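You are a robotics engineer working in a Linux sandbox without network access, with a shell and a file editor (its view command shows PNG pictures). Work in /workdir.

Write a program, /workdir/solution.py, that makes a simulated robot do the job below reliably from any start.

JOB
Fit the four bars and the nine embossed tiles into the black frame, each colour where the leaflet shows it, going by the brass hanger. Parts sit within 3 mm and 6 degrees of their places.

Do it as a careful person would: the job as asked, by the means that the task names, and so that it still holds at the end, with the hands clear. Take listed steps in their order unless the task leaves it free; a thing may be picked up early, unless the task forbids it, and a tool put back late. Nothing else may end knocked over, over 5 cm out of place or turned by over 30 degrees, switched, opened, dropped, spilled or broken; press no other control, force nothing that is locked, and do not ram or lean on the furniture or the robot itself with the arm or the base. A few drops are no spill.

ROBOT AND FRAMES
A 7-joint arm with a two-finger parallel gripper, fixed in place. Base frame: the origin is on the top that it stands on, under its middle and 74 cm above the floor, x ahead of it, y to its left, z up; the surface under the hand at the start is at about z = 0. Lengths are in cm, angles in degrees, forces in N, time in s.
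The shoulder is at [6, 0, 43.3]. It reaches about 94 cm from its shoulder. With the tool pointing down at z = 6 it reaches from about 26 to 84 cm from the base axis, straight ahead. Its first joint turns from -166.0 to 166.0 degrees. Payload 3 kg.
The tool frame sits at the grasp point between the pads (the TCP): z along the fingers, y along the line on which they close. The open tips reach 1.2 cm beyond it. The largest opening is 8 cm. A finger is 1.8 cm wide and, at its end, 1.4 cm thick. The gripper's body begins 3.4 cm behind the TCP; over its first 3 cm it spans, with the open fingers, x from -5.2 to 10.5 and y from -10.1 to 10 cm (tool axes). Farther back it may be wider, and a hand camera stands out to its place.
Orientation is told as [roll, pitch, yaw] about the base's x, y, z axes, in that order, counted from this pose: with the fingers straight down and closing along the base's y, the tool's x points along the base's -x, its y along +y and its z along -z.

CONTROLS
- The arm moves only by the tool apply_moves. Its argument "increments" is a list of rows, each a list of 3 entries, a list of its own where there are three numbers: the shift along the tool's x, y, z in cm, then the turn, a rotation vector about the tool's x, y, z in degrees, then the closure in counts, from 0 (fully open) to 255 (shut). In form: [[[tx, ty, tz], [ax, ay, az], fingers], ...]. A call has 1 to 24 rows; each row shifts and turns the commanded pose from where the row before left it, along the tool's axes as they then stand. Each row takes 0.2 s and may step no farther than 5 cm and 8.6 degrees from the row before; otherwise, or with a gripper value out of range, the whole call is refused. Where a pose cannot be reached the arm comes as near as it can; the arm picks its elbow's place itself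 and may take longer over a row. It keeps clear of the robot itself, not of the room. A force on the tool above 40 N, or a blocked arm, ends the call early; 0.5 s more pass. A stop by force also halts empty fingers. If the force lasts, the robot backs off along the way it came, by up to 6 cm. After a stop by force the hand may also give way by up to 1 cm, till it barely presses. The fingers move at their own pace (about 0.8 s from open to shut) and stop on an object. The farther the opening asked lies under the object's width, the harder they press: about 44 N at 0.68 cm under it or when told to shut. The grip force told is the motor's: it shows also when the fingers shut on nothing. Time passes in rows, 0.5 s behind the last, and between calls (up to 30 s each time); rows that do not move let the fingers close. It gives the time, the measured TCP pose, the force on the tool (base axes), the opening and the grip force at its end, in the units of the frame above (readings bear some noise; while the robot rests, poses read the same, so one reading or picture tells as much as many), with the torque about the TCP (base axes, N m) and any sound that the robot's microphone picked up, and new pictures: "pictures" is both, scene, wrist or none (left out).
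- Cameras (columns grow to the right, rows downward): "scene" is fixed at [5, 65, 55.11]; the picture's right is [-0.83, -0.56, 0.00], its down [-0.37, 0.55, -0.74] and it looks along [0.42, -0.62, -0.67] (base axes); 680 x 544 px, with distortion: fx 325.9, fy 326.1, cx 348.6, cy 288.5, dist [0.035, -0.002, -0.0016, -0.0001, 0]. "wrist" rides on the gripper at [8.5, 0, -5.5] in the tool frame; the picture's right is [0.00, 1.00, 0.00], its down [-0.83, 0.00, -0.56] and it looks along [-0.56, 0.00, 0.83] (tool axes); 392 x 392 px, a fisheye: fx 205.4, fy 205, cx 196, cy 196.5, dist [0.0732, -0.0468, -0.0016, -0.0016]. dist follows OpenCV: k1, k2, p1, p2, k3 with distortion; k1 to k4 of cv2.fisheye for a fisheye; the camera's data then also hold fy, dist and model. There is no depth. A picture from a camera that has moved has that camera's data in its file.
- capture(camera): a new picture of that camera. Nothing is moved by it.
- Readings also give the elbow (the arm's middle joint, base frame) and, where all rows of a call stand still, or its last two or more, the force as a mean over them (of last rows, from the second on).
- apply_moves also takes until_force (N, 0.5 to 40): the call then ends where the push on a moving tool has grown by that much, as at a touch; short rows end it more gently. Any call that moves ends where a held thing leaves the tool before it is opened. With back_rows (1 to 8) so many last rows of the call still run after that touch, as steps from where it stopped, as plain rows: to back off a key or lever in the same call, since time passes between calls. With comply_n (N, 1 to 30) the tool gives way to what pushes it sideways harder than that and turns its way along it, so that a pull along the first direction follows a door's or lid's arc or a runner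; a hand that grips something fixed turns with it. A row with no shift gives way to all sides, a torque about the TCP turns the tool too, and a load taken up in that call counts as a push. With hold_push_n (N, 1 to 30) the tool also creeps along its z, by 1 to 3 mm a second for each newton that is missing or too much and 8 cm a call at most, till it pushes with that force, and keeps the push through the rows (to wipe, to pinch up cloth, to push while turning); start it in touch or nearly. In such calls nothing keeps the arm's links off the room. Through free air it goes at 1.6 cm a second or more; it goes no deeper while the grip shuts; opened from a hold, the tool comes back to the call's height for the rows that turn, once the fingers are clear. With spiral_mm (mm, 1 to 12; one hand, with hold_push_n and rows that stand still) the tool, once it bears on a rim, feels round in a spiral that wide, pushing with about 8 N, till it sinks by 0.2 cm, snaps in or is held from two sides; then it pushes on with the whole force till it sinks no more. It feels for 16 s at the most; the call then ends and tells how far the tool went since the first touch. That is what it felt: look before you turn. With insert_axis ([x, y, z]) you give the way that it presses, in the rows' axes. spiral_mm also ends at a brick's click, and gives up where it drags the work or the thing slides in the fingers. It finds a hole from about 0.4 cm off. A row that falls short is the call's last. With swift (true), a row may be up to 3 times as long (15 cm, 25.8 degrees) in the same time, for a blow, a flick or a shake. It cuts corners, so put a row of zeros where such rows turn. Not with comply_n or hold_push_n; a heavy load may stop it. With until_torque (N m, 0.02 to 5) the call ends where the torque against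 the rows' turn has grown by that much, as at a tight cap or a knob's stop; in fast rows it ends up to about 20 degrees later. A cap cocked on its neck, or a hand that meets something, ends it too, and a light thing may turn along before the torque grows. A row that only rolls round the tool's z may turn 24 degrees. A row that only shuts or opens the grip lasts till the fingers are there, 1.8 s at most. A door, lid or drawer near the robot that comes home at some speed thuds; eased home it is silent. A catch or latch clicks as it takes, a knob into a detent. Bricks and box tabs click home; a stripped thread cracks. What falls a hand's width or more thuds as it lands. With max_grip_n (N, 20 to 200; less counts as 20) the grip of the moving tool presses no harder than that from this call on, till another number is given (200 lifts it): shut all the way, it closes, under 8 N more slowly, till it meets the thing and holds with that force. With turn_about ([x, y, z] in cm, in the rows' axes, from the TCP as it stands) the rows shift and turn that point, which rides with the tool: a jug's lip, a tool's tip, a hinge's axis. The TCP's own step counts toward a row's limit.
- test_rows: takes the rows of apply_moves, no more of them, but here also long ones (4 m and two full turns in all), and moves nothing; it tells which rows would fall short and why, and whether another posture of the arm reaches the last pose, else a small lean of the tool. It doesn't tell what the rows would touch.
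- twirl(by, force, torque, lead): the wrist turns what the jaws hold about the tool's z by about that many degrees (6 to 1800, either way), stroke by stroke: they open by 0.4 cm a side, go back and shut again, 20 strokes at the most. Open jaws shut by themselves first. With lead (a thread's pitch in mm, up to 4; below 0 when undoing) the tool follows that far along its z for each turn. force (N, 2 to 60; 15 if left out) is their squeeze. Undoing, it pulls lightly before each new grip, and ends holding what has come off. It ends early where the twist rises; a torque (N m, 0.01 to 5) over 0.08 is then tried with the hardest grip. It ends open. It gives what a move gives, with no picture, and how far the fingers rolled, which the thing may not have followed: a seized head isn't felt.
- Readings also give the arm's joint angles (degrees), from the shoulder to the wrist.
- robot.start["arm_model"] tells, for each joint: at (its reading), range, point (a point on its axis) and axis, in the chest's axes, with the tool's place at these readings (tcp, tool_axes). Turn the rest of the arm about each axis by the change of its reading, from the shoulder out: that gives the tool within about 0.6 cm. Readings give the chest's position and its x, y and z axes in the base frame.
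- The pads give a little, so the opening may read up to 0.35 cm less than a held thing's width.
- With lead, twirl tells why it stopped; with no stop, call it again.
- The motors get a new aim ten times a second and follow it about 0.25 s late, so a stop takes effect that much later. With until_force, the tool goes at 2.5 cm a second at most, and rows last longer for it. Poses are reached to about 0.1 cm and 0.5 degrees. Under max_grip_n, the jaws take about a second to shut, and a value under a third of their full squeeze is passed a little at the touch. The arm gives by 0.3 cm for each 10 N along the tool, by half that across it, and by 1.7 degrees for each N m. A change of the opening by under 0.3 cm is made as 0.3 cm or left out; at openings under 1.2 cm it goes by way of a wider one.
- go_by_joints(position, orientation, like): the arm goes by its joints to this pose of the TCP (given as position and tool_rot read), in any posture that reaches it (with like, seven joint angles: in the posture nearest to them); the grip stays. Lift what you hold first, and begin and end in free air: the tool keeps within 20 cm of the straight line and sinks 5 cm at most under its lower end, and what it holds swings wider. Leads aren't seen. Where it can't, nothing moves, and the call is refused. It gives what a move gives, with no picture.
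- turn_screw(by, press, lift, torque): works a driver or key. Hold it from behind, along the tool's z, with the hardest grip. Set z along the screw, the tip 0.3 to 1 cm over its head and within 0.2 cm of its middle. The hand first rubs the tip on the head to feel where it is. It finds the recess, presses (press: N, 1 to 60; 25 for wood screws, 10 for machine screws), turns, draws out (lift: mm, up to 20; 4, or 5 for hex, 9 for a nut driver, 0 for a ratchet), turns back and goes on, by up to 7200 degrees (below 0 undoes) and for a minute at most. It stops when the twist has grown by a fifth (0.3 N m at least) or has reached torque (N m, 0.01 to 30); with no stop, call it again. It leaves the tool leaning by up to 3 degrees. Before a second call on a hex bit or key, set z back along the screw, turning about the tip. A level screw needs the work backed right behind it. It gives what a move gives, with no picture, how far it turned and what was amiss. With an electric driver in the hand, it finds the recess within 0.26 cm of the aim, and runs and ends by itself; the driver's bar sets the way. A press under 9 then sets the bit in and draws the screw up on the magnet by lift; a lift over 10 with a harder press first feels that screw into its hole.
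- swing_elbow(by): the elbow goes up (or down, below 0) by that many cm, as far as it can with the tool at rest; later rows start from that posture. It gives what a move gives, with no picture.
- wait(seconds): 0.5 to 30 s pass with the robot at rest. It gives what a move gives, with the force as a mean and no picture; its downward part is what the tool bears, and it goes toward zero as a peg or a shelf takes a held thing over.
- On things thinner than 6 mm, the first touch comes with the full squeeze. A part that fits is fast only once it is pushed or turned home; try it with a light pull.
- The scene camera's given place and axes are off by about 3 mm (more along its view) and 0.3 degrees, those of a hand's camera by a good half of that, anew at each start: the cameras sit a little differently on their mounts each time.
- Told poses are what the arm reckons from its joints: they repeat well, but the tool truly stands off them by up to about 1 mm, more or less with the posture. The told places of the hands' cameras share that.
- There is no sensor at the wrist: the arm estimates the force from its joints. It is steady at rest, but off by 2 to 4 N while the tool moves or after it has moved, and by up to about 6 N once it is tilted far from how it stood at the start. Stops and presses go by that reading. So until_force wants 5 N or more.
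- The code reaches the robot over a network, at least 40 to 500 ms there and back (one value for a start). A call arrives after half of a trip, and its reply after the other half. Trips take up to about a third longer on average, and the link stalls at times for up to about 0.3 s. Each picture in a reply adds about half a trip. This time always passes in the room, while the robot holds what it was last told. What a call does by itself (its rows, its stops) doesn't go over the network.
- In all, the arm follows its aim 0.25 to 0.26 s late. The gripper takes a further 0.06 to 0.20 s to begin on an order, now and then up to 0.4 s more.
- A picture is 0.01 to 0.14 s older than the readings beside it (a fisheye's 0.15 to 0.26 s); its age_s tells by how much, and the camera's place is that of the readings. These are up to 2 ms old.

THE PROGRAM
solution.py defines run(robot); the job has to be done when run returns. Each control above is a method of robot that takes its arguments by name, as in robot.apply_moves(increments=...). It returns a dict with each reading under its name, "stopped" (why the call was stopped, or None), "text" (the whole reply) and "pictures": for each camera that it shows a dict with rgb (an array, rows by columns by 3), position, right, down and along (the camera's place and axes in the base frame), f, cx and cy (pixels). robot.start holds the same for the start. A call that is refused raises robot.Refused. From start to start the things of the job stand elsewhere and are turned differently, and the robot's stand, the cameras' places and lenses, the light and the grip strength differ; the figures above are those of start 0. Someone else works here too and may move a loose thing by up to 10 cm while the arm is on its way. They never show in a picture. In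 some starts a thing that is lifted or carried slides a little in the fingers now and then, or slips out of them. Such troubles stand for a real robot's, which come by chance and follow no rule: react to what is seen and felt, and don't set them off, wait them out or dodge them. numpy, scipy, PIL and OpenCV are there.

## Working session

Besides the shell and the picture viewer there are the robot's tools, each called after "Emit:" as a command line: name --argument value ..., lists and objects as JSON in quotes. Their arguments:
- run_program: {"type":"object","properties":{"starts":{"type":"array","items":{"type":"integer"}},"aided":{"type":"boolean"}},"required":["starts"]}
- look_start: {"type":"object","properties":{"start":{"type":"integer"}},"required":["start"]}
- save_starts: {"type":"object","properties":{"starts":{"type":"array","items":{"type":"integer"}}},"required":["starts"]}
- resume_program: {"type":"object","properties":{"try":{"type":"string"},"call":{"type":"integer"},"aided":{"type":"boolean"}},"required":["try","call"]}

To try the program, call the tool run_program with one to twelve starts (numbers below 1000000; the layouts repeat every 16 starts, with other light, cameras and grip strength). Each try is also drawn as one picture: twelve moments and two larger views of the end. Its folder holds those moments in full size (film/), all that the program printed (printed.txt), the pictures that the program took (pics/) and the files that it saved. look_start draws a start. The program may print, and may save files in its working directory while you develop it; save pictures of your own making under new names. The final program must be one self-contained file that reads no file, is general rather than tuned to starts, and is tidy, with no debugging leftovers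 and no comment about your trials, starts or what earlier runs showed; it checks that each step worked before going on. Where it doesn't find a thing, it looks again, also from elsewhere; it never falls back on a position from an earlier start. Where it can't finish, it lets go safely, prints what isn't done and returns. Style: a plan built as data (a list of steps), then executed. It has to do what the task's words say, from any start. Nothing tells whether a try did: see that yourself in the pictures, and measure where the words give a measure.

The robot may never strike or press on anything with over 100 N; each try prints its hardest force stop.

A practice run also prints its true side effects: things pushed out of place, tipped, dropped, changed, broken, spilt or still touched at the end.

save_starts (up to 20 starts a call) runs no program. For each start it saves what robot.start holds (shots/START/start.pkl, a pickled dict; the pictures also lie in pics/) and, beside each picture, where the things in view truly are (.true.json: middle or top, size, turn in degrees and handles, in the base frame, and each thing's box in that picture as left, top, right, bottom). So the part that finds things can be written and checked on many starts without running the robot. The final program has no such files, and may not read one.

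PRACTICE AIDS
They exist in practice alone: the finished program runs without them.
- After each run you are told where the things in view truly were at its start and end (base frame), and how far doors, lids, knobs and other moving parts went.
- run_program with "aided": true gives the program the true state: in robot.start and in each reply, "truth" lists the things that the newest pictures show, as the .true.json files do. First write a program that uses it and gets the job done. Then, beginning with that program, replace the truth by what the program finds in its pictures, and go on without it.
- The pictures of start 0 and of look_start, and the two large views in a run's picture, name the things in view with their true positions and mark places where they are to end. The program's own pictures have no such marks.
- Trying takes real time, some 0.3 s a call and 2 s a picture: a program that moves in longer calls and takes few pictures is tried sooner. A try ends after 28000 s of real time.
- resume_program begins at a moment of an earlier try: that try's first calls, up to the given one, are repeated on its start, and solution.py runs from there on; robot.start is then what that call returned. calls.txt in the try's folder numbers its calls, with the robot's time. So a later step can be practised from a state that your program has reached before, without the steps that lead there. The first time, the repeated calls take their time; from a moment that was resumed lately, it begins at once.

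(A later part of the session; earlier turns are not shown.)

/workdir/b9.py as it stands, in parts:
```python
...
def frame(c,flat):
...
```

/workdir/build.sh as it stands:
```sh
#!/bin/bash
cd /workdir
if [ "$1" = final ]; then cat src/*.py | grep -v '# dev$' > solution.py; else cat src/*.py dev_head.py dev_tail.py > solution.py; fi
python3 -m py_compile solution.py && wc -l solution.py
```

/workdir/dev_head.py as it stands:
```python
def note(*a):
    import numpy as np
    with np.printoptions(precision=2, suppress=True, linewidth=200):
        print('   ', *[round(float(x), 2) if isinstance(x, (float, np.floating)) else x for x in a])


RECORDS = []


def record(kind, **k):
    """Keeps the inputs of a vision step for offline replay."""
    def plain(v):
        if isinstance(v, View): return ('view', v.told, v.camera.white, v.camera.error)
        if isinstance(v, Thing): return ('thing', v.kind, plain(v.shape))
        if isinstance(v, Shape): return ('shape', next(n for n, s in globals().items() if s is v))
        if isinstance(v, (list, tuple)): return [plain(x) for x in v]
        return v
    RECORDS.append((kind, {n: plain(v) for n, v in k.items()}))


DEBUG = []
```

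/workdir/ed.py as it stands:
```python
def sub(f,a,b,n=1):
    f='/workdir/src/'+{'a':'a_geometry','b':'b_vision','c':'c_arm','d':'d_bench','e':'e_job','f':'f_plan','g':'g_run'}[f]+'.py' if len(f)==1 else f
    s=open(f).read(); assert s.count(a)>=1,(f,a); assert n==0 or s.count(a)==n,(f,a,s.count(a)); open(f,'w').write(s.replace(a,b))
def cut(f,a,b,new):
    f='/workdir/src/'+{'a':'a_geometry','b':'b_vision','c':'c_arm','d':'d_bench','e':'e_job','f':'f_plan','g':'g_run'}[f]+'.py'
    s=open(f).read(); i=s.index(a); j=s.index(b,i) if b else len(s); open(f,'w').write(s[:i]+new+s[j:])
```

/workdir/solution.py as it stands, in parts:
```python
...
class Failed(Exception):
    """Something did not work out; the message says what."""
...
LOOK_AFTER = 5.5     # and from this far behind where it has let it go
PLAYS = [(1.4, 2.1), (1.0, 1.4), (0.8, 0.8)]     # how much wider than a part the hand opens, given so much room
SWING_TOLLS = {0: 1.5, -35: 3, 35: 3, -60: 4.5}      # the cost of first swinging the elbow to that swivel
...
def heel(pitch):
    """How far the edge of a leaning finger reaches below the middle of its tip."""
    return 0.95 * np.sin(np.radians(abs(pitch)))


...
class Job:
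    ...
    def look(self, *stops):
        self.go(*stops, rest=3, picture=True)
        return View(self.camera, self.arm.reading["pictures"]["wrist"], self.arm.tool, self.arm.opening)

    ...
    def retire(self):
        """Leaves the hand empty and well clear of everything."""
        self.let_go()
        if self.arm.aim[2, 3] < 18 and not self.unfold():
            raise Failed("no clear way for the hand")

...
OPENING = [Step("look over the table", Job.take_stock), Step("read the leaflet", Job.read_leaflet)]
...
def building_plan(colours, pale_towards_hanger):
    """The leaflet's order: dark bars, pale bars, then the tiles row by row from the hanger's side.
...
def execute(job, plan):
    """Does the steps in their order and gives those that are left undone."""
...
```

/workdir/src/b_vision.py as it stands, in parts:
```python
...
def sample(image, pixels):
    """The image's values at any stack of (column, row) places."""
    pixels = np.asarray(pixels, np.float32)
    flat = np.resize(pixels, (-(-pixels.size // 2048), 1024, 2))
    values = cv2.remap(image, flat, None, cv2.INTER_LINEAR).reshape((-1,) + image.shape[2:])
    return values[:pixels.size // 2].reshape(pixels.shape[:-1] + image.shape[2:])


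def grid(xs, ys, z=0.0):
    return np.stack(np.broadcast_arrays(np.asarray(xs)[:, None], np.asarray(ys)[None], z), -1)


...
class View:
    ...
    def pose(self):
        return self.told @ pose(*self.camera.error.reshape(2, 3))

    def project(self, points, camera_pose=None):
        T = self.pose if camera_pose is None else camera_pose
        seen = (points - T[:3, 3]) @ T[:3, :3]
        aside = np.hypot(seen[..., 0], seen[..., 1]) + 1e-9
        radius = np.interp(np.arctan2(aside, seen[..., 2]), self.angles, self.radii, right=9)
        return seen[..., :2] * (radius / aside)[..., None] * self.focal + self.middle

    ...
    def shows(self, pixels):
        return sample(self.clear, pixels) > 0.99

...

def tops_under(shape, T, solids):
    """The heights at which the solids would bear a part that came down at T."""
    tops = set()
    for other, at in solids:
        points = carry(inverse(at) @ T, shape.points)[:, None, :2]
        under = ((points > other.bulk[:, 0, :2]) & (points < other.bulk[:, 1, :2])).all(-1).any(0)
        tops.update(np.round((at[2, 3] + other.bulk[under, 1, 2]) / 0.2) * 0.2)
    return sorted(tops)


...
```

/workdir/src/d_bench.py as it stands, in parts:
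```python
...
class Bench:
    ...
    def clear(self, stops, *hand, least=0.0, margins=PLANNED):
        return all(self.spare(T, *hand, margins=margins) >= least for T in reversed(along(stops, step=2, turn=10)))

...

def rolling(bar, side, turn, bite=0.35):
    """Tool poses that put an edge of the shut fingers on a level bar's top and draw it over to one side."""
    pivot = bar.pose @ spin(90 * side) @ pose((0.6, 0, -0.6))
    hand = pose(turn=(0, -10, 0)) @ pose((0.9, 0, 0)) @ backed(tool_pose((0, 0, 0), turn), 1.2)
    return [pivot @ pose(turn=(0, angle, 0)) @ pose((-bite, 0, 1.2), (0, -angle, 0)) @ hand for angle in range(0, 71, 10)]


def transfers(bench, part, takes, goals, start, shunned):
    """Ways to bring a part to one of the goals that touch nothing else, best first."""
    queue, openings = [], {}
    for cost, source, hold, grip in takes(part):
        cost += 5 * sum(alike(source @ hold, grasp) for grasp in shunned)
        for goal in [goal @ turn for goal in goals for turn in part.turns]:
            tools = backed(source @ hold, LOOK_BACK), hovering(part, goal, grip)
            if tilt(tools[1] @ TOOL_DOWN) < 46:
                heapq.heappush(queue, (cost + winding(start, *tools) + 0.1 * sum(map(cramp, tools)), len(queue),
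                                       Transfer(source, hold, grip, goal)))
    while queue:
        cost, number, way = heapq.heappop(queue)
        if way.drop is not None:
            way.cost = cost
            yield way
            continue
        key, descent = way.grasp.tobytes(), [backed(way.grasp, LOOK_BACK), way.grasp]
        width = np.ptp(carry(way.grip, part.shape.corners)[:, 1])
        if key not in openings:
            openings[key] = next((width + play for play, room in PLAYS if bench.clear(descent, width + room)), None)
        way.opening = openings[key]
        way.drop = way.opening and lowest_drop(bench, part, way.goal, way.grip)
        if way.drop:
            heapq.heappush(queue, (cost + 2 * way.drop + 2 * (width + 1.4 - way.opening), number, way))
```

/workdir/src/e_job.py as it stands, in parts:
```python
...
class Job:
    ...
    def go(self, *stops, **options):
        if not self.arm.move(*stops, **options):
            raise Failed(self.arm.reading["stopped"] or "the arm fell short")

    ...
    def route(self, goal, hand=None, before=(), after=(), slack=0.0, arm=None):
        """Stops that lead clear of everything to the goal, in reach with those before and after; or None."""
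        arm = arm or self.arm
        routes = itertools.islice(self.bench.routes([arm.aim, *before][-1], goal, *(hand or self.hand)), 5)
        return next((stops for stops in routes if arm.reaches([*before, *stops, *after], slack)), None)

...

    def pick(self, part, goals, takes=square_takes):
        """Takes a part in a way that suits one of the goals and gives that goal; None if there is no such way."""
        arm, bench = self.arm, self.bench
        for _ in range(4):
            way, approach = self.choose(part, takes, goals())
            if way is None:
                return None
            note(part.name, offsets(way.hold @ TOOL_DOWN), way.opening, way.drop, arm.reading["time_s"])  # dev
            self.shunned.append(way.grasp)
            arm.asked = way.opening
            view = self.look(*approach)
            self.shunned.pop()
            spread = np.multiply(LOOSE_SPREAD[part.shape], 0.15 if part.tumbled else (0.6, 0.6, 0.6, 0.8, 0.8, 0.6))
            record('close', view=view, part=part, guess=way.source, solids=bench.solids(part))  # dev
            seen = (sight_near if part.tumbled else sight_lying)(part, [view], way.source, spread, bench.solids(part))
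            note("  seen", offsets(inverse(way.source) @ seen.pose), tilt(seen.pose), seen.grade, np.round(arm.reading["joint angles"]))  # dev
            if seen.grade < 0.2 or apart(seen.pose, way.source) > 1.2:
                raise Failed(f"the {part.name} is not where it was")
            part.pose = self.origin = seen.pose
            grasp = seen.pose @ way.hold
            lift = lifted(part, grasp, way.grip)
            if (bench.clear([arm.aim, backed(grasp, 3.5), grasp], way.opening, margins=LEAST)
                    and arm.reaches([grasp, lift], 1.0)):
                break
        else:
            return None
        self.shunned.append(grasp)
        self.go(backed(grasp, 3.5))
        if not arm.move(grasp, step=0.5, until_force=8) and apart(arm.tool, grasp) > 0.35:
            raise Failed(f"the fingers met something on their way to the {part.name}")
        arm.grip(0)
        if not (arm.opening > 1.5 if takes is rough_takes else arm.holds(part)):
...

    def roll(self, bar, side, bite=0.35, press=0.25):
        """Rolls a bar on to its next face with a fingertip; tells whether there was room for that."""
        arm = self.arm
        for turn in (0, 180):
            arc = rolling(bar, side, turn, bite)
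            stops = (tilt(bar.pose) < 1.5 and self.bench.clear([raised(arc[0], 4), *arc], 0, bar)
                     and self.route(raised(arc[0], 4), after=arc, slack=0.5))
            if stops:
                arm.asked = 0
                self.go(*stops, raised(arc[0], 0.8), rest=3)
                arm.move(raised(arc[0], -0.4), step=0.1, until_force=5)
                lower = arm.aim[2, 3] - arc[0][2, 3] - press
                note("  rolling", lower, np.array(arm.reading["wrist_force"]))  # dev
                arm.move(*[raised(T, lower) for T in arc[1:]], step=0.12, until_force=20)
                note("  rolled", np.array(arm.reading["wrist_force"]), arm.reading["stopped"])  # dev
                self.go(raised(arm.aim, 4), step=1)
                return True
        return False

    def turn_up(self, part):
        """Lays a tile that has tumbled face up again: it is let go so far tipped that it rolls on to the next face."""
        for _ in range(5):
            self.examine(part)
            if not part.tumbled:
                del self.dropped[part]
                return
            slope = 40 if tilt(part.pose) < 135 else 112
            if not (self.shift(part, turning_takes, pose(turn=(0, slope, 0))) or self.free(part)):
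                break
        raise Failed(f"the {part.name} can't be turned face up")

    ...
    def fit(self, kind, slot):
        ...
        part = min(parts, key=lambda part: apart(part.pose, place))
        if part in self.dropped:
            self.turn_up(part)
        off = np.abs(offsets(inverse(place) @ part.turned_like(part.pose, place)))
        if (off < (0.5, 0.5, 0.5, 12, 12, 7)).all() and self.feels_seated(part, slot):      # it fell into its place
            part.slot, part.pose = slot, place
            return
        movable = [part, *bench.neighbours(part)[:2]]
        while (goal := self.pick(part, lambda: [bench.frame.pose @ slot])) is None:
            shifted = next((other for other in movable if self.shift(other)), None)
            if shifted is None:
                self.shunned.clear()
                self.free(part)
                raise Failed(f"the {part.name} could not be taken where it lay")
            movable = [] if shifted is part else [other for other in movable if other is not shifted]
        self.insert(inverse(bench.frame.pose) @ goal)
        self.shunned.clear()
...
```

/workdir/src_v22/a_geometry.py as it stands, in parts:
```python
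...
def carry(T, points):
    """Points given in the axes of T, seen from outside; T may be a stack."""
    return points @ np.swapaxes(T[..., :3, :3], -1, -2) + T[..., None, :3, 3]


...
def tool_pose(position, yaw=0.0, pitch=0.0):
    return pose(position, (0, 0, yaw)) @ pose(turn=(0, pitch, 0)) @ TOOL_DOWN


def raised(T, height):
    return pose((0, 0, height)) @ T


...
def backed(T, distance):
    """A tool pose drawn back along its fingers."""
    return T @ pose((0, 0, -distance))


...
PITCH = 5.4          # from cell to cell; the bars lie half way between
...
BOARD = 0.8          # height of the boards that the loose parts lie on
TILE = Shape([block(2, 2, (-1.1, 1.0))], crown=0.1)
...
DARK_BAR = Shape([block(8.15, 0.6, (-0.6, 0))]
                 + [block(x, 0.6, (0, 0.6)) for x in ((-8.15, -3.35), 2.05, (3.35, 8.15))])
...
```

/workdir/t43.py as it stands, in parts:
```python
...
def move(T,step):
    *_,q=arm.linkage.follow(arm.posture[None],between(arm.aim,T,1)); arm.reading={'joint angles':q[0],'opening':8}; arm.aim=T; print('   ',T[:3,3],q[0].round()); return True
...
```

```bash
cd /workdir; cp -r src src_v23; cat > /tmp/e.py <<'EOF'
from ed import *
cut('d','def rolling(bar','def transfers(','''def rolling(bar, side, opening):
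    """Tool poses that set the inner edge of a pad on a bar's top, near one side, and tip the bar over to that side."""
    tips = [(0, side * (0.6 + 1.25 * np.sin(angle) - opening / 2), 1.25 * np.cos(angle) - 0.6)
            for angle in np.radians(range(-16, 45, 10))]
    return [bar.pose @ backed(tool_pose(tip), 1.2) for tip in tips]


''')
sub('b','def tops_under(','''def righting_sides(bar, view):
    """The sides to which a bar can be rolled for its notches to face the right way; none if they do already."""
    span, breaks = np.linspace(-1.1, 1.1, 23), []
    for notch in (-PITCH / 2, PITCH / 2):
        pixels = view.project(carry(bar.pose, grid(notch + span, [-0.33, 0.33], 0.6)))
        colours = np.log(sample(view.raw, pixels) + 0.05)
        if view.shows(pixels).all():
            breaks.append(np.linalg.norm(colours - np.linspace(*colours[[0, -1]], len(span)), axis=-1).max(0))
    note("  notches", np.array(breaks).ravel())  # dev
    cut = np.mean(breaks, 0) > 0.6 if breaks else ()      # for each half of its top: whether the notches break it
    return [side for side, broken in zip((-1, 1), cut) if broken != (bar.shape is DARK_BAR)]


def tops_under(''')
cut('e','    def roll(self','    def turn_up(','''    def roll(self, bar, side):
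        """Rolls a bar that lies on the table or a board on to its next face; tells whether there was room for that."""
        arm = self.arm
        arc = rolling(bar, side, arm.opening)
        above = raised(arc[0], 3)
        stops = (bar.pose[2, 3] < BOARD + 0.9 and self.bench.clear([above, *arc], arm.opening, bar)
                 and self.route(above, after=arc, slack=0.5))
        if not stops:
            return False
        self.go(*stops, raised(arc[0], 0.8), rest=3)
        if not arm.move(raised(arc[0], -1), step=0.1, until_force=5):
            pressing = arm.aim[2, 3] - arc[0][2, 3] - 0.42
            arm.move(*[raised(T, pressing) for T in arc], step=0.12, until_force=20)
            note("rolled", side, pressing, np.array(arm.reading["wrist_force"]), arm.reading["stopped"])  # dev
        self.go(raised(arm.aim, 3), step=1)
        bar.pose = bar.pose @ pose((0, 0.25 * side, 0))
        return True

''')
sub('e','''    def pick(self, part, goals, takes=square_takes):
        """Takes a part in a way that suits one of the goals and gives that goal; None if there is no such way."""
''','''    def pick(self, part, goals, takes=square_takes, righted=False):
        """Takes a part in a way that suits one of the goals and gives that goal; None if there is no such way.

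        If it is to be righted, a bar is first rolled till its notches face the way they should."""
''')
sub('e','''            part.pose = self.origin = seen.pose
''','''            part.pose = self.origin = seen.pose
            if righted and (sides := righting_sides(part, view)):
                if any(self.roll(part, side) for side in sides):
                    continue
                return None
''')
sub('e','''        while (goal := self.pick(part, lambda: [bench.frame.pose @ slot])) is None:''','''        while (goal := self.pick(part, lambda: [bench.frame.pose @ slot], righted=part.shape is not TILE)) is None:''')
EOF
python3 /tmp/e.py 2>&1 || (cp /tmp/e.py e_tmp.py && python3 e_tmp.py; rm e_tmp.py); grep -n "righting_sides\|def rolling\|def roll" src/*.py
```

```text
src/b_vision.py:380:def righting_sides(bar, view):
src/d_bench.py:252:def rolling(bar, side, opening):
src/e_job.py:313:            if righted and (sides := righting_sides(part, view)):
src/e_job.py:359:    def roll(self, bar, side):
```

```bash
cd /workdir; ls e_tmp.py 2>/dev/null; cat > dev_roll4.py <<'EOF'


# dev: rolls or tosses every bar on purpose, then lets the program fit the bars
def _run(robot):
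    g = globals(); true_sides = righting_sides
    job = Job(robot); execute(job, OPENING); b = job.bench; arm = job.arm
    rng = np.random.default_rng(int(abs(robot.start['position'][1]) * 100))
    todo = {}
    for p in b.parts[:4]:
        s = int(rng.choice([-1, 1])); todo[p] = [s] * int(rng.choice([1, 1, 2])) + [0]
    def sides(bar, view):
        real = true_sides(bar, view)
        c = [t for t in arm.reading.get('truth', []) if t['name'].startswith(bar.kind)]
        t = min(c, key=lambda t: np.linalg.norm(t['centre'] - bar.pose[:3, 3]), default={'tilt': None})
        note('SIDES', bar.kind, real, 'true tilt', t['tilt'], 'todo', todo[bar])
        if todo[bar]:
            s = todo[bar].pop(0)
            if s: return [s]
            raise Failed('on purpose')
        return real
    g['righting_sides'] = sides
    undone = execute(job, building_plan(*job.layout)[:4])
    job.look(); note('END', [s.name for s in undone], [(t['name'], t['tilt'], t['centre']) for t in arm.reading.get('truth', []) if ' bar' in t['name'] and 'board' not in t['name']])
    job.retire()
EOF
./build.sh && cat dev_roll4.py >> solution.py
```

```text
1869 solution.py
```

Emit:
run_program --starts '[2,5,9]' --aided true

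```text
start 2: the program ran to its end; ended at 504 s after 244 calls; force stops 0; side effects: none; picture: runs/030_start2/film.png
truly, at the start (base frame, cm): tile frame middle [33.4, 30.8, 0.9], turned -82.0 degrees; dark bar middle [13.0, 60.2, 1.1], turned -133.0 degrees; dark bar middle [31.4, 59.8, 1.4], turned -90.0 degrees; pale bar middle [25.6, 64.3, 1.4], turned 81.0 degrees; pale bar middle [35.9, 53.4, 1.4], turned 75.0 degrees; purple embossed tile middle [27.4, 3.1, 1.9], turned -53.0 degrees; orange embossed tile middle [42.0, -5.8, 1.7], turned 3.0 degrees; teal embossed tile middle [21.1, 6.2, 1.9], turned -98.0 degrees; green embossed tile middle [20.1, -1.4, 1.9], turned -98.0 degrees; silver embossed tile middle [41.6, 13.9, 1.9], turned -63.0 degrees; pink embossed tile middle [22.1, 13.7, 1.9], turned -98.0 degrees; red embossed tile middle [39.8, 2.0, 1.9], turned -127.0 degrees; blue embossed tile middle [30.2, 14.6, 1.9], turned 131.0 degrees; yellow embossed tile middle [26.4, -5.0, 1.9], turned 89.0 degrees; tile panel leaflet middle [56.3, 40.1, 13.3], turned -89.0 degrees; inked tile board middle [29.5, 4.0, 0.4], turned -98.0 degrees
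truly, at the end (base frame, cm): tile frame middle [34.6, 31.7, 0.9], turned -82.0 degrees; dark bar middle [31.3, 31.3, 1.2], turned -82.0 degrees; dark bar middle [36.6, 32.0, 1.2], turned -82.0 degrees; pale bar middle [34.3, 29.0, 1.2], turned 8.0 degrees; pale bar middle [33.5, 34.3, 1.2], turned 8.0 degrees; purple embossed tile middle [27.4, 3.1, 1.9], turned -53.0 degrees; orange embossed tile middle [42.0, -5.8, 1.7], turned 3.0 degrees; teal embossed tile middle [21.1, 6.2, 1.9], turned -98.0 degrees; green embossed tile middle [20.1, -1.4, 1.9], turned -98.0 degrees; silver embossed tile middle [41.6, 13.9, 1.9], turned -63.0 degrees; pink embossed tile middle [22.1, 13.7, 1.9], turned -98.0 degrees; red embossed tile middle [39.8, 2.0, 1.9], turned -127.0 degrees; blue embossed tile middle [30.2, 14.6, 1.9], turned 131.0 degrees; yellow embossed tile middle [26.4, -5.0, 1.9], turned 89.0 degrees; tile panel leaflet middle [56.3, 40.1, 13.3], turned -89.0 degrees; inked tile board middle [29.5, 4.0, 0.4], turned -98.0 degrees
  18     unfolded 0 0 [36. 60. 16. -0.  0. 90.] [ 64.  42.  -0.  98.   0.  40. -26.]
  37 Trouble at 'fit the first dark bar': on purpose
  50     unfolded 3 0 [36. 60. 16. -0. -0. 91.] [ 64.  42.   0.  98.  -0.  40. -27.]
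  99 Trouble at 'fit the second dark bar': on purpose
 109     unfolded 0 0 [36. 60. 16.  2. -3. 52.] [ 63.  42.   1. 100.  -3.  34.  13.]
 150 Trouble at 'fit the first pale bar': on purpose
 160     unfolded 0 0 [36. 54. 16. -0.  0. 75.] [ 61.  35.  -0. 112.   0.  33. -15.]
 171 Trouble at 'fit the first pale bar': on purpose
 181     unfolded 0 0 [36. 53. 16.  0.  0. 75.] [ 61.  35.  -1. 112.   1.  33. -15.]
 244     unfolded 0 0 [38. 29. 19. -0. -0.  8.] [ 43.  10.  -1. 150.   0.  20.  34.]

start 5: the program ran to its end; ended at 598 s after 266 calls; force stops 0; side effects: none; picture: runs/030_start5/film.png
truly, at the start (base frame, cm): tile frame middle [28.6, 35.6, 0.9], turned -97.0 degrees; dark bar middle [21.2, 56.3, 1.4], turned -82.0 degrees; dark bar middle [32.4, 61.9, 1.4], turned -85.0 degrees; pale bar middle [27.4, 61.5, 1.4], turned -85.0 degrees; pale bar middle [35.8, 51.5, 1.4], turned -176.0 degrees; purple embossed tile middle [28.0, 7.5, 1.9], turned -90.0 degrees; orange embossed tile middle [35.9, -7.4, 1.7], turned 81.0 degrees; teal embossed tile middle [20.4, 7.5, 1.9], turned -90.0 degrees; green embossed tile middle [20.4, -0.1, 1.9], turned -90.0 degrees; silver embossed tile middle [35.7, 19.4, 1.9], turned 91.0 degrees; pink embossed tile middle [20.4, 15.1, 1.9], turned -90.0 degrees; red embossed tile middle [40.1, 3.8, 1.9], turned -163.0 degrees; blue embossed tile middle [26.5, 20.2, 1.7], turned 116.0 degrees; yellow embossed tile middle [28.0, -0.1, 1.9], turned -90.0 degrees; frame bar board middle [30.8, 62.8, 0.4], turned -85.0 degrees
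truly, at the end (base frame, cm): tile frame middle [29.4, 36.3, 0.9], turned -97.0 degrees; dark bar middle [31.4, 36.1, 1.2], turned -97.0 degrees; dark bar middle [26.0, 36.8, 1.2], turned -97.0 degrees; pale bar middle [28.4, 33.7, 1.2], turned 173.0 degrees; pale bar middle [29.1, 39.1, 1.2], turned 173.0 degrees; purple embossed tile middle [28.0, 7.5, 1.9], turned -90.0 degrees; orange embossed tile middle [35.9, -7.4, 1.7], turned 81.0 degrees; teal embossed tile middle [20.4, 7.5, 1.9], turned -90.0 degrees; green embossed tile middle [20.4, -0.1, 1.9], turned -90.0 degrees; silver embossed tile middle [35.7, 19.4, 1.9], turned 91.0 degrees; pink embossed tile middle [20.4, 15.1, 1.9], turned -90.0 degrees; red embossed tile middle [40.1, 3.8, 1.9], turned -163.0 degrees; blue embossed tile middle [26.5, 20.2, 1.7], turned 116.0 degrees; yellow embossed tile middle [28.0, -0.1, 1.9], turned -90.0 degrees; tile panel leaflet middle [57.9, 42.3, 13.3], turned -91.0 degrees; inked tile board middle [29.0, 6.5, 0.4], turned -90.0 degrees
  18     unfolded 0 0 [36. 56. 16. -0. -0. 98.] [ 60.  38.   2. 106.  -2.  36. -34.]
  29 Trouble at 'fit the first dark bar': on purpose
  40     unfolded 0 0 [36. 56. 16. -0.  0. 97.] [ 60.  38.   1. 106.  -1.  36. -35.]
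  81 Trouble at 'fit the second dark bar': on purpose
  92     unfolded 0 0 [36. 62. 16.  0.  0. 94.] [ 62.  45.   2.  93.  -2.  42. -29.]
  95     staging dark bar square_takes
 159 Trouble at 'fit the first pale bar': on purpose
 169     unfolded 0 0 [36. 52. 16. -0. -0.  3.] [ 60.  34.  -0. 115.  -0.  32.  57.]
 222 Trouble at 'fit the second pale bar': on purpose
 266     unfolded 0 0 [38. 34. 19. -0.  0. -7.] [ 46.  14.   1. 144.  -1.  23.  54.]

start 9: the program ran to its end; ended at 554 s after 251 calls; force stops 0; side effects: none; picture: runs/030_start9/film.png
truly, at the start (base frame, cm): tile frame middle [30.0, 34.6, 0.9], turned -5.0 degrees; dark bar middle [19.6, 54.6, 1.4], turned 108.0 degrees; dark bar middle [29.6, 61.3, 1.4], turned -81.0 degrees; pale bar middle [24.6, 60.6, 1.4], turned -81.0 degrees; pale bar middle [40.1, 65.4, 1.4], turned -150.0 degrees; purple embossed tile middle [31.5, 8.6, 1.9], turned -94.0 degrees; orange embossed tile middle [42.9, -1.0, 1.7], turned -93.0 degrees; teal embossed tile middle [20.4, 7.5, 1.9], turned -90.0 degrees; green embossed tile middle [21.7, -5.3, 1.9], turned -97.0 degrees; silver embossed tile middle [35.6, 15.1, 1.9], turned -90.0 degrees; pink embossed tile middle [20.4, 15.1, 1.9], turned -90.0 degrees; red embossed tile middle [42.6, 7.5, 1.8], turned -125.0 degrees; blue embossed tile middle [27.1, 16.9, 1.9], turned 30.0 degrees; yellow embossed tile middle [30.6, -6.2, 1.9], turned 138.0 degrees; tile panel leaflet middle [57.4, 37.3, 13.3], turned -93.0 degrees; frame bar board middle [28.0, 62.1, 0.4], turned -81.0 degrees
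truly, at the end (base frame, cm): tile frame middle [31.0, 35.4, 0.9], turned -5.0 degrees; dark bar middle [31.2, 37.5, 1.2], turned 175.0 degrees; dark bar middle [30.6, 32.1, 1.2], turned 175.0 degrees; pale bar middle [28.2, 35.0, 1.2], turned -95.0 degrees; pale bar middle [33.6, 34.6, 1.2], turned -95.0 degrees; purple embossed tile middle [31.5, 8.6, 1.9], turned -94.0 degrees; orange embossed tile middle [42.9, -1.0, 1.7], turned -93.0 degrees; teal embossed tile middle [20.4, 7.5, 1.9], turned -90.0 degrees; green embossed tile middle [21.7, -5.3, 1.9], turned -97.0 degrees; silver embossed tile middle [35.6, 15.1, 1.9], turned -90.0 degrees; pink embossed tile middle [20.4, 15.1, 1.9], turned -90.0 degrees; red embossed tile middle [42.6, 7.5, 1.8], turned -125.0 degrees; blue embossed tile middle [27.1, 16.9, 1.9], turned 30.0 degrees; yellow embossed tile middle [30.6, -6.2, 1.9], turned 138.0 degrees; tile panel leaflet middle [57.4, 37.3, 13.3], turned -93.0 degrees; inked tile board middle [29.0, 6.5, 0.4], turned -90.0 degrees
  18     unfolded 0 0 [ 36.  55.  16.  -0.   0. 108.] [ 59.  36.   2. 110.  -2.  34. -46.]
  29 Trouble at 'fit the first dark bar': on purpose
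  40     unfolded 0 0 [ 36.  54.  16.   0.   0. 108.] [ 59.  36.   2. 110.  -2.  34. -46.]
  73     staging dark bar square_takes
  93 Trouble at 'fit the second dark bar': the dark bar could not be taken where it lay
 106 Trouble at 'fit the second dark bar': on purpose
 150 Trouble at 'fit the first pale bar': on purpose
 164     unfolded 3 0 [ 36.  61.  16.  -0.  -0. 100.] [ 62.  43.   1.  96.  -2.  40. -35.]
 205 Trouble at 'fit the second pale bar': on purpose
 215     unfolded 0 0 [36. 66. 16. -0.  0. 30.] [65. 51.  1. 81. -1. 48. 36.]
 251     unfolded 0 0 [38. 34. 19. -0. -0. 85.] [ 45.  14.   2. 143.  -2.  23. -36.]
```

```bash
cd /workdir; for r in runs/030_*; do echo $r; grep -E "SIDES|rolled|END|CRASH|notches|Trouble|staging" $r/notes.txt | awk '/notches/{n=$0; next} /SIDES/{sub(/.*notches/,"",n); print $0, n; next} {print}' | sed 's/   */ /g' | cut -c1-250; done
```

```text
runs/030_start2
 21 SIDES dark [] true tilt 0 todo [-1, -1, 0] [1.78 1.96 2.23 2.32]
 25 rolled -1 -0.39 [-1.7 0.8 0.6] None
 29 SIDES dark [1] true tilt 90 todo [-1, 0] [1.78 0.18 2.18 0.1 ]
 33 rolled -1 -0.4 [-0.8 0.2 0.4] None
 37 SIDES dark [-1, 1] true tilt 180 todo [0] [0.17 0.13 0.05 0.07]
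 37 Trouble at 'fit the first dark bar': on purpose
 53 SIDES dark [-1, 1] true tilt 180 todo [] [0.1 0.22 0.06 0.05]
 57 rolled -1 -0.38 [-0.9 0.4 -0.6] None
 61 SIDES dark [-1] true tilt 90 todo [] [0.29 1.59 0.07 2.07]
 65 rolled -1 -0.4 [-0.7 0.1 0.1] None
 69 SIDES dark [] true tilt 0 todo [] [1.76 1.92 1.93 2.13]
 91 SIDES dark [] true tilt 5 todo [1, 0] [1.81 1.66 2.28 2.41]
 95 rolled 1 -0.45 [ 0.8 -1.2 0.4] None
 99 SIDES dark [-1] true tilt 94 todo [0] [0.17 1.55 0.09 2.13]
 99 Trouble at 'fit the second dark bar': on purpose
 112 SIDES dark [-1] true tilt 94 todo [] [0.08 1.39 0.06 2.11]
 116 rolled -1 -0.42 [-0.9 0.7 -0.9] None
 120 SIDES dark [] true tilt 5 todo [] [1.35 1.77 2.27 2.3 ]
 142 SIDES pale [] true tilt 0 todo [1, 0] [0.13 0.13 0.01 0.04]
 146 rolled 1 -0.43 [ 1.2 -0.2 -0.2] None
 150 SIDES pale [-1] true tilt 90 todo [0] [2.17 0.13 2.83 0.02]
 150 Trouble at 'fit the first pale bar': on purpose
 163 SIDES pale [-1] true tilt 90 todo [1, 0] [1.94 0.12 2.66 0.03]
 167 rolled 1 -0.41 [ 1.6 0.1 -0.6] None
 171 SIDES pale [-1, 1] true tilt 180 todo [0] [1.5 1.52 1.6 1.68]
 171 Trouble at 'fit the first pale bar': on purpose
 184 SIDES pale [-1, 1] true tilt 180 todo [] [1.24 1.27 1.7 1.92]
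 188 rolled -1 -0.41 [-1.5 0.4 -0.9] None
 192 SIDES pale [-1] true tilt 90 todo [] [1.89 0.18 2.61 0.05]
 196 rolled -1 -0.41 [-0.4 0.5 -0.5] None
 200 SIDES pale [] true tilt 0 todo [] [0.04 0.08 0.03 0.04]
 222 SIDES pale [] true tilt 0 todo [] [0.07 0.07 0.05 0.04]
 242 END [] [('dark bar', 0, [31.3, 31.3, 1.2]), ('dark bar', 0, [36.6, 32.0, 1.2]), ('pale bar', 0, [34.3, 29.0, 1.2]), ('pale bar', 0, [33.5, 34.3, 1.2])]
runs/030_start5
 21 SIDES dark [] true tilt 0 todo [-1, 0] [1.85 2.08 2.13 2.27]
 25 rolled -1 -0.37 [ 0.6 -0.4 -1.2] None
 29 SIDES dark [1] true tilt 90 todo [0] [1.79 0.28 2.44 0.1 ]
 29 Trouble at 'fit the first dark bar': on purpose
 43 SIDES dark [1] true tilt 90 todo [] [1.74 0.31 2.28 0.08]
 47 rolled 1 -0.38 [ 1.4 -1.2 0.8] None
 51 SIDES dark [] true tilt 0 todo [] [1.9 2.31 2.3 2.47]
 73 SIDES dark [] true tilt 0 todo [1, 0] [1.47 1.55 2.4 2.44]
 77 rolled 1 -0.39 [ 0.3 -0.7 -0.9] None
 81 SIDES dark [-1] true tilt 90 todo [0] [0.11 1.99 0.1 2.31]
 81 Trouble at 'fit the second dark bar': on purpose
 95 SIDES dark [-1] true tilt 90 todo [] [0.29 1.86 0.09 2.3 ]
 95 staging dark bar square_takes
 113 SIDES dark [-1] true tilt 90 todo [] [0.17 1.9 0.1 2.41]
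 117 rolled -1 -0.38 [0.8 0. 0.2] None
 121 SIDES dark [] true tilt 0 todo [] [1.26 1.41 1.9 2.01]
 143 SIDES pale [] true tilt 0 todo [1, 1, 0] [0.06 0.05 0.04 0.08]
 147 rolled 1 -0.39 [ 0.6 -1. -0.4] None
 151 SIDES pale [-1] true tilt 90 todo [1, 0] [2.28 0.04 2.28 0.05]
 155 rolled 1 -0.39 [ 0.6 -1. -0.3] None
 159 SIDES pale [-1, 1] true tilt 180 todo [0] [0.65 0.75 0.98 1. ]
 159 Trouble at 'fit the first pale bar': on purpose
 172 SIDES pale [-1, 1] true tilt 180 todo [] [0.72 0.82 1.07 1.07]
 176 rolled -1 -0.37 [-0.4 0. 0.8] None
 180 SIDES pale [-1] true tilt 90 todo [] [2.19 0.06 2.34 0.03]
 184 rolled -1 -0.41 [ 0.4 -1.4 0.2] None
 188 SIDES pale [] true tilt 0 todo [] [0.04 0.04 0.06 0.06]
 214 SIDES pale [] true tilt 0 todo [-1, 0] [0.21 0.08 0.04 0.04]
 218 rolled -1 -0.37 [ 0.3 -1.6 0.4] None
 222 SIDES pale [1] true tilt 90 todo [0] [0.26 2.35 0.03 2.7 ]
 222 Trouble at 'fit the second pale bar': on purpose
 235 SIDES pale [1] true tilt 90 todo [] [0.26 2.13 0.07 2.63]
 239 rolled 1 -0.38 [ 0.2 -0.8 0.1] None
 243 SIDES pale [] true tilt 0 todo [] [0.13 0.09 0.07 0.03]
 264 END [] [('dark bar', 0, [31.4, 36.1, 1.2]), ('dark bar', 0, [26.0, 36.8, 1.2]), ('pale bar', 0, [28.4, 33.7, 1.2]), ('pale bar', 0, [29.1, 39.1, 1.2])]
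runs/030_start9
 21 SIDES dark [] true tilt 0 todo [1, 0] [2.47 2.35 2.37 2.53]
 25 rolled 1 -0.37 [-0.3 0.3 0.6] None
 29 SIDES dark [-1] true tilt 90 todo [0] [0.2 2.11 0.02 2.79]
 29 Trouble at 'fit the first dark bar': on purpose
 43 SIDES dark [-1] true tilt 90 todo [] [0.17 2.21 0.05 2.7 ]
 47 rolled -1 -0.36 [ 0.6 -0.7 -0.8] None
 51 SIDES dark [] true tilt 0 todo [] [2.29 2.28 2.77 2.81]
 73 SIDES dark [] true tilt 0 todo [1, 1, 0] [1.73 2.01 2.13 2.39]
 73 staging dark bar square_takes
 93 SIDES dark [] true tilt 0 todo [1, 0] [0.86 0.97 1.31 1.53]
 93 Trouble at 'fit the second dark bar': the dark bar could not be taken where it lay
 106 SIDES dark [] true tilt 0 todo [0] [1.27 1.28 1.69 1.68]
 106 Trouble at 'fit the second dark bar': on purpose
 119 SIDES dark [] true tilt 0 todo [] [1.13 0.99 1.6 1.73]
 142 SIDES pale [] true tilt 0 todo [-1, 0] [0.25 0.26 0.02 0.02]
 146 rolled -1 -0.36 [ 0.2 0.5 -2.1] None
 150 SIDES pale [1] true tilt 90 todo [0] [0.16 2.03 0.04 2.81]
 150 Trouble at 'fit the first pale bar': on purpose
 167 SIDES pale [1] true tilt 90 todo [] [0.15 1.92 0.03 2.49]
 171 rolled 1 -0.37 [ 0.5 -0.3 0.9] None
 175 SIDES pale [] true tilt 0 todo [] [0.16 0.09 0.04 0.03]
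 197 SIDES pale [] true tilt 0 todo [1, 0] [0.03 0.05 0.21 0.21]
 201 rolled 1 -0.35 [2. 0.8 0. ] None
 205 SIDES pale [-1] true tilt 90 todo [0] [2.19 0.06 2.65 0.28]
 205 Trouble at 'fit the second pale bar': on purpose
 218 SIDES pale [-1] true tilt 90 todo [] [2.12 0.04 2.29 0.27]
 222 rolled -1 -0.35 [-0.2 -0.6 -0.6] None
 226 SIDES pale [] true tilt 0 todo [] [0.02 0.02 0.2 0.21]
 249 END [] [('dark bar', 0, [31.2, 37.5, 1.2]), ('dark bar', 0, [30.6, 32.1, 1.2]), ('pale bar', 0, [28.2, 35.0, 1.2]), ('pale bar', 0, [33.6, 34.6, 1.2])]
```

```bash
cd /workdir; cat nn.sh; ./nn.sh 030_start9 70 120 | cut -c1-170; cat t36.py
```

```text
#!/bin/bash
awk -v a=$2 -v b=$3 '$1>=a && $1<=b' /workdir/runs/$1/notes.txt | grep -v -E '^ +[0-9]+     (red|orange|yellow|green|teal|blue|purple|pink|silver) tile \[.*\] \[' | grep -v -E 'leaflet \[|frame in survey' | sed 's/apply_moves stopped in row \([0-9]*\): the force on the tool changed.*/touch \1/; s/  */ /g' | cut -c1-${4:-130}
 70 frame [ 0.27 -0.25 -0.01 0. -0. -0.22] 0.93
 70 seat dark bar [-0.08 -0.01 0.12 -0.63 0.92 -0.13] 0.79 0.26
 72 dark bar [0. 0. 0.9 0. 0. 0. ] 2.6 0.05 174.1
 73 seen [ 0.01 -0.06 -0. -0. -0. 0.09] 0.0 0.73 [ 65. 50. 4. 98. -6. 32. -26.]
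 73 notches [1.73 2.01 2.13 2.39]
 73 SIDES dark [] true tilt 0 todo [1, 1, 0]
 73 staging dark bar square_takes
 76 dark bar [ 0.21 0. 1.05 0. 10. 0. ] 2.2 0.05 178.8
 77 seen [-0.02 -0. 0. 0. -0. 0.07] 0.0 0.63 [ 69. 55. 2. 86. -8. 48. -23.]
 86 set down [30. 2.5 3.6 0. -0. -0. ]
 87 ## 87 touch 9
 92 dark bar [ 0.21 0. 1.05 0. 10. 0. ] 2.6 0.05 202.1
 93 seen [-0.1 0.02 -0.02 -0.1 -0. 0.02] 0.0 0.69 [ 5. 22. 5. 168. 21. -0. -10.]
 93 notches [0.86 0.97 1.31 1.53]
 93 SIDES dark [] true tilt 0 todo [1, 0]
 93 Trouble at 'fit the second dark bar': the dark bar could not be taken where it lay
 102 dark bar [29.97 2.66 1.39 0. 0. -0.18] [0.31]
 102 pale bar [24.62 60.64 1.4 0. -0. 98.82] [0.38 0.34 0.09]
 102 pale bar [40.06 65.49 1.39 0. -0. 29.76] [0.34 0.08]
 104 dark bar [ 0.21 0. 1.05 0. 10. 0. ] 2.6 0.05 216.6
 106 seen [-0.05 -0.1 0.01 -0. -0. 0.12] 0.0 0.73 [ 4. 22. 4. 169. 11. -0. -2.]
 106 notches [1.27 1.28 1.69 1.68]
 106 SIDES dark [] true tilt 0 todo [0]
 106 Trouble at 'fit the second dark bar': on purpose
 115 dark bar [29.96 2.6 1.38 -0. -0. -0.08] [0.43]
 115 pale bar [24.61 60.63 1.4 -0. 0. 98.8 ] [0.34 0.29 0.09]
 115 pale bar [40.06 65.48 1.41 0. -0. 29.82] [0.29]
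 117 dark bar [ 0.21 0. 1.05 0. 10. 0. ] 2.6 0.05 263.9
 119 seen [-0.01 -0.05 0.02 0. 0. 0.03] 0.0 0.72 [ 5. 22. 4. 169. 15. -1. -6.]
 119 notches [1.13 0.99 1.6 1.73]
 119 SIDES dark [] true tilt 0 todo []
from lib import *
# t36.py RUN calls... : montage of wrist pictures
L=log(sys.argv[1]); ims=[]
for c in map(int,sys.argv[2:]):
    while not (isinstance(L[c][2],dict) and L[c][2].get('pictures')): c+=1
    im=cv2.resize(L[c][2]['pictures']['wrist']['rgb'][::-1,::-1,::-1],None,fx=1.6,fy=1.6,interpolation=cv2.INTER_CUBIC); cv2.putText(im,str(c),(5,20),0,.7,(0,255,255),2); ims.append(im)
tile_images(ims,3,'m.png')
```

```bash
cd /workdir; cat > e_tmp.py <<'EOF'
from ed import *
cut('d','def rolling(bar','def transfers(','''def rolling(bar, side, pitch):
    """Tool poses that set the inner edge of a pad on a bar's top, near one side, and tip the bar over to that side."""
    tips = [(0, side * (0.6 + 1.25 * np.sin(angle) - ROLL_OPENING / 2), 1.25 * np.cos(angle) - 0.6 + heel(pitch))
            for angle in np.radians(range(-16, 45, 10))]
    return [bar.pose @ backed(tool_pose(tip, 0, pitch), 1.2) for tip in tips]


''')
sub('d','''PLAYS = [''','''ROLL_OPENING = 1.7   # while one finger rolls a bar, this keeps the other one off it
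PLAYS = [''')
sub('b','np.mean(breaks, 0) > 0.6 if','np.mean(breaks, 0) > 0.45 if')
cut('e','    def roll(self','        self.go(*stops, raised(arc[0], 0.8)','''    def roll(self, bar, sides):
        """Rolls a bar that lies on the table or a board on to its next face; tells whether there was room for that."""
        arm = self.arm
        for pitch, side in itertools.product((0, 10, -10, 20, -20), sides):
            arc = rolling(bar, side, pitch)
            above = raised(arc[0], 3)
            if bar.pose[2, 3] < BOARD + 0.9 and self.bench.clear([above, *arc], ROLL_OPENING, bar):
                if stops := self.route(above, after=arc, slack=0.5):
                    break
        else:
            return False
        arm.asked = ROLL_OPENING
''')
sub('e','if any(self.roll(part, side) for side in sides):','if self.roll(part, sides):')
sub('e','note("rolled", side,','note("rolled", side, pitch,')
EOF
python3 e_tmp.py; rm e_tmp.py; ./build.sh && cat dev_roll4.py >> solution.py; sed -i 's/itertools.product((0, 10, -10, 20, -20), sides)/itertools.product(np.random.permutation([10, -10, 20, -20, 0]), sides)/' solution.py; grep -c permutation solution.py
```

```text
1873 solution.py
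1
```

Emit:
run_program --starts '[9,12,7]' --aided true

```text
start 9: the program ran to its end; ended at 507 s after 236 calls; force stops 0; side effects: none; picture: runs/031_start9/film.png
truly, at the start (base frame, cm): tile frame middle [30.0, 34.6, 0.9], turned -5.0 degrees; dark bar middle [19.6, 54.6, 1.4], turned 108.0 degrees; dark bar middle [29.6, 61.3, 1.4], turned -81.0 degrees; pale bar middle [24.6, 60.6, 1.4], turned -81.0 degrees; pale bar middle [40.1, 65.4, 1.4], turned -150.0 degrees; purple embossed tile middle [31.5, 8.6, 1.9], turned -94.0 degrees; orange embossed tile middle [42.9, -1.0, 1.7], turned -93.0 degrees; teal embossed tile middle [20.4, 7.5, 1.9], turned -90.0 degrees; green embossed tile middle [21.7, -5.3, 1.9], turned -97.0 degrees; silver embossed tile middle [35.6, 15.1, 1.9], turned -90.0 degrees; pink embossed tile middle [20.4, 15.1, 1.9], turned -90.0 degrees; red embossed tile middle [42.6, 7.5, 1.8], turned -125.0 degrees; blue embossed tile middle [27.1, 16.9, 1.9], turned 30.0 degrees; yellow embossed tile middle [30.6, -6.2, 1.9], turned 138.0 degrees; tile panel leaflet middle [57.4, 37.3, 13.3], turned -93.0 degrees; frame bar board middle [28.0, 62.1, 0.4], turned -81.0 degrees
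truly, at the end (base frame, cm): tile frame middle [30.9, 35.5, 0.9], turned -4.0 degrees; dark bar middle [31.1, 37.5, 1.2], turned 176.0 degrees; dark bar middle [30.7, 32.1, 1.2], turned 176.0 degrees; pale bar middle [28.2, 35.0, 1.2], turned -94.0 degrees; pale bar middle [33.6, 34.6, 1.2], turned -94.0 degrees; purple embossed tile middle [31.5, 8.6, 1.9], turned -94.0 degrees; orange embossed tile middle [42.9, -1.0, 1.7], turned -93.0 degrees; teal embossed tile middle [20.4, 7.5, 1.9], turned -90.0 degrees; green embossed tile middle [21.7, -5.3, 1.9], turned -97.0 degrees; silver embossed tile middle [35.6, 15.1, 1.9], turned -90.0 degrees; pink embossed tile middle [20.4, 15.1, 1.9], turned -90.0 degrees; red embossed tile middle [42.6, 7.5, 1.8], turned -125.0 degrees; blue embossed tile middle [27.1, 16.9, 1.9], turned 30.0 degrees; yellow embossed tile middle [30.6, -6.2, 1.9], turned 138.0 degrees; tile panel leaflet middle [57.4, 37.3, 13.3], turned -93.0 degrees; inked tile board middle [29.0, 6.5, 0.4], turned -90.0 degrees
  18     unfolded 0 0 [ 36.  55.  16.  -0.  -0. 108.] [ 59.  36.   2. 110.  -3.  34. -45.]
  29 Trouble at 'fit the first dark bar': on purpose
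  40     unfolded 0 0 [ 36.  54.  16.  -0.   0. 108.] [ 60.  36.   1. 110.  -2.  34. -46.]
  89 Trouble at 'fit the second dark bar': on purpose
 100     unfolded 0 0 [36. 61. 16. -0.  0. 99.] [ 64.  44.  -0.  95.   0.  42. -35.]
 151 Trouble at 'fit the first pale bar': on purpose
 163     unfolded 1 0 [36. 61. 16. -0.  0. 98.] [ 64.  44.  -0.  96.   0.  41. -34.]
 174 Trouble at 'fit the first pale bar': on purpose
 186     unfolded 1 0 [36. 61. 16. -0.  0. 97.] [ 64.  44.   0.  96.  -0.  41. -33.]
 236     unfolded 0 0 [38. 34. 19.  0.  0. 86.] [ 45.  14.   2. 143.  -1.  23. -38.]

start 12: the program ran to its end; ended at 548 s after 261 calls; force stops 0; side effects: none; picture: runs/031_start12/film.png
truly, at the start (base frame, cm): tile frame middle [29.0, 26.2, 0.9], turned -89.0 degrees; dark bar middle [18.3, 44.9, 1.3], turned -170.0 degrees; dark bar middle [32.5, 55.4, 1.4], turned -85.0 degrees; pale bar middle [27.6, 54.9, 1.4], turned -85.0 degrees; pale bar middle [38.2, 59.9, 1.4], turned -105.0 degrees; purple embossed tile middle [27.8, -1.2, 1.9], turned -89.0 degrees; orange embossed tile middle [38.4, -10.9, 1.9], turned -80.0 degrees; teal embossed tile middle [20.2, -1.3, 1.9], turned -89.0 degrees; green embossed tile middle [20.4, -8.9, 1.9], turned -89.0 degrees; silver embossed tile middle [40.5, 5.8, 1.9], turned -1.0 degrees; pink embossed tile middle [20.0, 6.3, 1.9], turned -89.0 degrees; red embossed tile middle [39.4, -2.3, 1.9], turned 6.0 degrees; blue embossed tile middle [27.6, 6.4, 1.9], turned -89.0 degrees; yellow embossed tile middle [32.2, -13.2, 1.9], turned -120.0 degrees; tile panel leaflet middle [57.4, 22.9, 13.3], turned -92.0 degrees; inked tile board middle [28.8, -2.2, 0.4], turned -89.0 degrees
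truly, at the end (base frame, cm): tile frame middle [30.2, 26.9, 0.9], turned -89.0 degrees; dark bar middle [32.2, 27.0, 1.2], turned 91.0 degrees; dark bar middle [26.8, 26.8, 1.2], turned -89.0 degrees; pale bar middle [29.4, 29.6, 1.2], turned -179.0 degrees; pale bar middle [29.5, 24.2, 1.2], turned -178.0 degrees; purple embossed tile middle [27.8, -1.2, 1.9], turned -89.0 degrees; orange embossed tile middle [38.4, -10.9, 1.9], turned -80.0 degrees; teal embossed tile middle [20.2, -1.3, 1.9], turned -89.0 degrees; green embossed tile middle [20.4, -8.9, 1.9], turned -89.0 degrees; silver embossed tile middle [40.5, 5.8, 1.9], turned -1.0 degrees; pink embossed tile middle [20.0, 6.3, 1.9], turned -89.0 degrees; red embossed tile middle [39.4, -2.3, 1.9], turned 6.0 degrees; blue embossed tile middle [27.6, 6.4, 1.9], turned -89.0 degrees; yellow embossed tile middle [32.2, -13.2, 1.9], turned -120.0 degrees; tile panel leaflet middle [57.4, 22.9, 13.3], turned -92.0 degrees; inked tile board middle [28.8, -2.2, 0.4], turned -89.0 degrees
  18     unfolded 0 0 [36. 45. 16.  0. -5. 10.] [ 60.  26.  -4. 131.  -7.  20.  54.]
  29 Trouble at 'fit the first dark bar': on purpose
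  39     unfolded 0 0 [  36.   46.   16.    7.    1. -170.] [  58.   27.   -2.  129.   -8.   21. -126.]
  81 Trouble at 'fit the second dark bar': on purpose
  92     unfolded 0 0 [36. 55. 16. -0. -0. 94.] [ 61.  37.   1. 109.  -1.  34. -31.]
 136 Trouble at 'fit the first pale bar': on purpose
 146 Trouble at 'fit the first pale bar': the frame is not in sight
 206 Trouble at 'fit the second pale bar': on purpose
 217     unfolded 0 0 [36. 59. 16.  0.  0. 73.] [ 64.  42.  -1.  99.   1.  39. -10.]
 261     unfolded 0 0 [38. 24. 19.  0. -0.  1.] [ 39.   6.  -1. 156.   0.  18.  36.]

start 7: the program ran to its end; ended at 578 s after 257 calls; force stops 0; side effects: none; picture: runs/031_start7/film.png
truly, at the start (base frame, cm): tile frame middle [28.8, 34.5, 0.9], turned -83.0 degrees; dark bar middle [18.0, 57.2, 1.4], turned -53.0 degrees; dark bar middle [29.4, 62.8, 1.4], turned -79.0 degrees; pale bar middle [28.4, 54.6, 1.4], turned 101.0 degrees; pale bar middle [34.7, 69.2, 1.4], turned 77.0 degrees; purple embossed tile middle [28.2, 10.9, 1.9], turned 31.0 degrees; orange embossed tile middle [42.3, -1.0, 1.7], turned -72.0 degrees; teal embossed tile middle [21.3, 10.4, 1.9], turned -99.0 degrees; green embossed tile middle [20.2, 2.9, 1.9], turned -99.0 degrees; silver embossed tile middle [42.2, 18.8, 1.9], turned 89.0 degrees; pink embossed tile middle [22.5, 17.9, 1.9], turned -99.0 degrees; red embossed tile middle [39.3, 13.0, 1.9], turned -162.0 degrees; blue embossed tile middle [30.0, 18.3, 1.9], turned 123.0 degrees; yellow embossed tile middle [28.9, -1.1, 1.9], turned 29.0 degrees; craft foil roll middle [63.0, -18.0, 7.5], turned 90.0 degrees; inked tile board middle [29.7, 8.1, 0.4], turned -99.0 degrees
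truly, at the end (base frame, cm): tile frame middle [29.2, 35.4, 0.9], turned -84.0 degrees; dark bar middle [31.3, 35.7, 1.2], turned -83.0 degrees; dark bar middle [25.9, 35.1, 1.2], turned -83.0 degrees; pale bar middle [28.3, 38.0, 1.2], turned 6.0 degrees; pale bar middle [28.9, 32.7, 1.2], turned 6.0 degrees; purple embossed tile middle [28.2, 10.9, 1.9], turned 31.0 degrees; orange embossed tile middle [42.3, -1.0, 1.7], turned -72.0 degrees; teal embossed tile middle [21.3, 10.4, 1.9], turned -99.0 degrees; green embossed tile middle [20.2, 2.9, 1.9], turned -99.0 degrees; silver embossed tile middle [42.2, 18.8, 1.9], turned 89.0 degrees; pink embossed tile middle [22.5, 17.9, 1.9], turned -99.0 degrees; red embossed tile middle [39.3, 13.0, 1.9], turned -162.0 degrees; blue embossed tile middle [30.0, 18.3, 1.9], turned 123.0 degrees; yellow embossed tile middle [28.9, -1.1, 1.9], turned 29.0 degrees; tile panel leaflet middle [58.5, 39.1, 13.3], turned -90.0 degrees; inked tile board middle [29.7, 8.1, 0.4], turned -99.0 degrees
 0.  74.   0.  51. -34.]
  88     staging dark bar square_takes
  88     staging pale bar square_takes
  88     staging pale bar square_takes
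  88 Trouble at 'fit the second dark bar': the dark bar could not be taken where it lay
 102     unfolded 3 0 [ 36.  68.  16.   0.   0. 101.] [ 65.  55.   2.  74.  -2.  51. -34.]
 105 Trouble at 'fit the second dark bar': on purpose
 119     unfolded 3 0 [ 36.  68.  16.   0.  -0. 101.] [ 66.  55.   0.  74.  -1.  50. -34.]
 144       press dark bar 0.01
 148       press dark bar 0.06
 160 Trouble at 'fit the first pale bar': on purpose
 171     unfolded 0 0 [ 36.  54.  16.   0.   0. 100.] [ 59.  36.   2. 110.  -2.  34. -38.]
 190 Trouble at 'fit the first pale bar': on purpose
 201     unfolded 0 0 [ 36.  54.  16.  -0.  -0. 102.] [ 62.  36.  -1. 110.   0.  34. -41.]
 257     unfolded 0 0 [38. 33. 19.  0.  0.  7.] [ 45.  13.   1. 146.  -1.  22.  39.]
```

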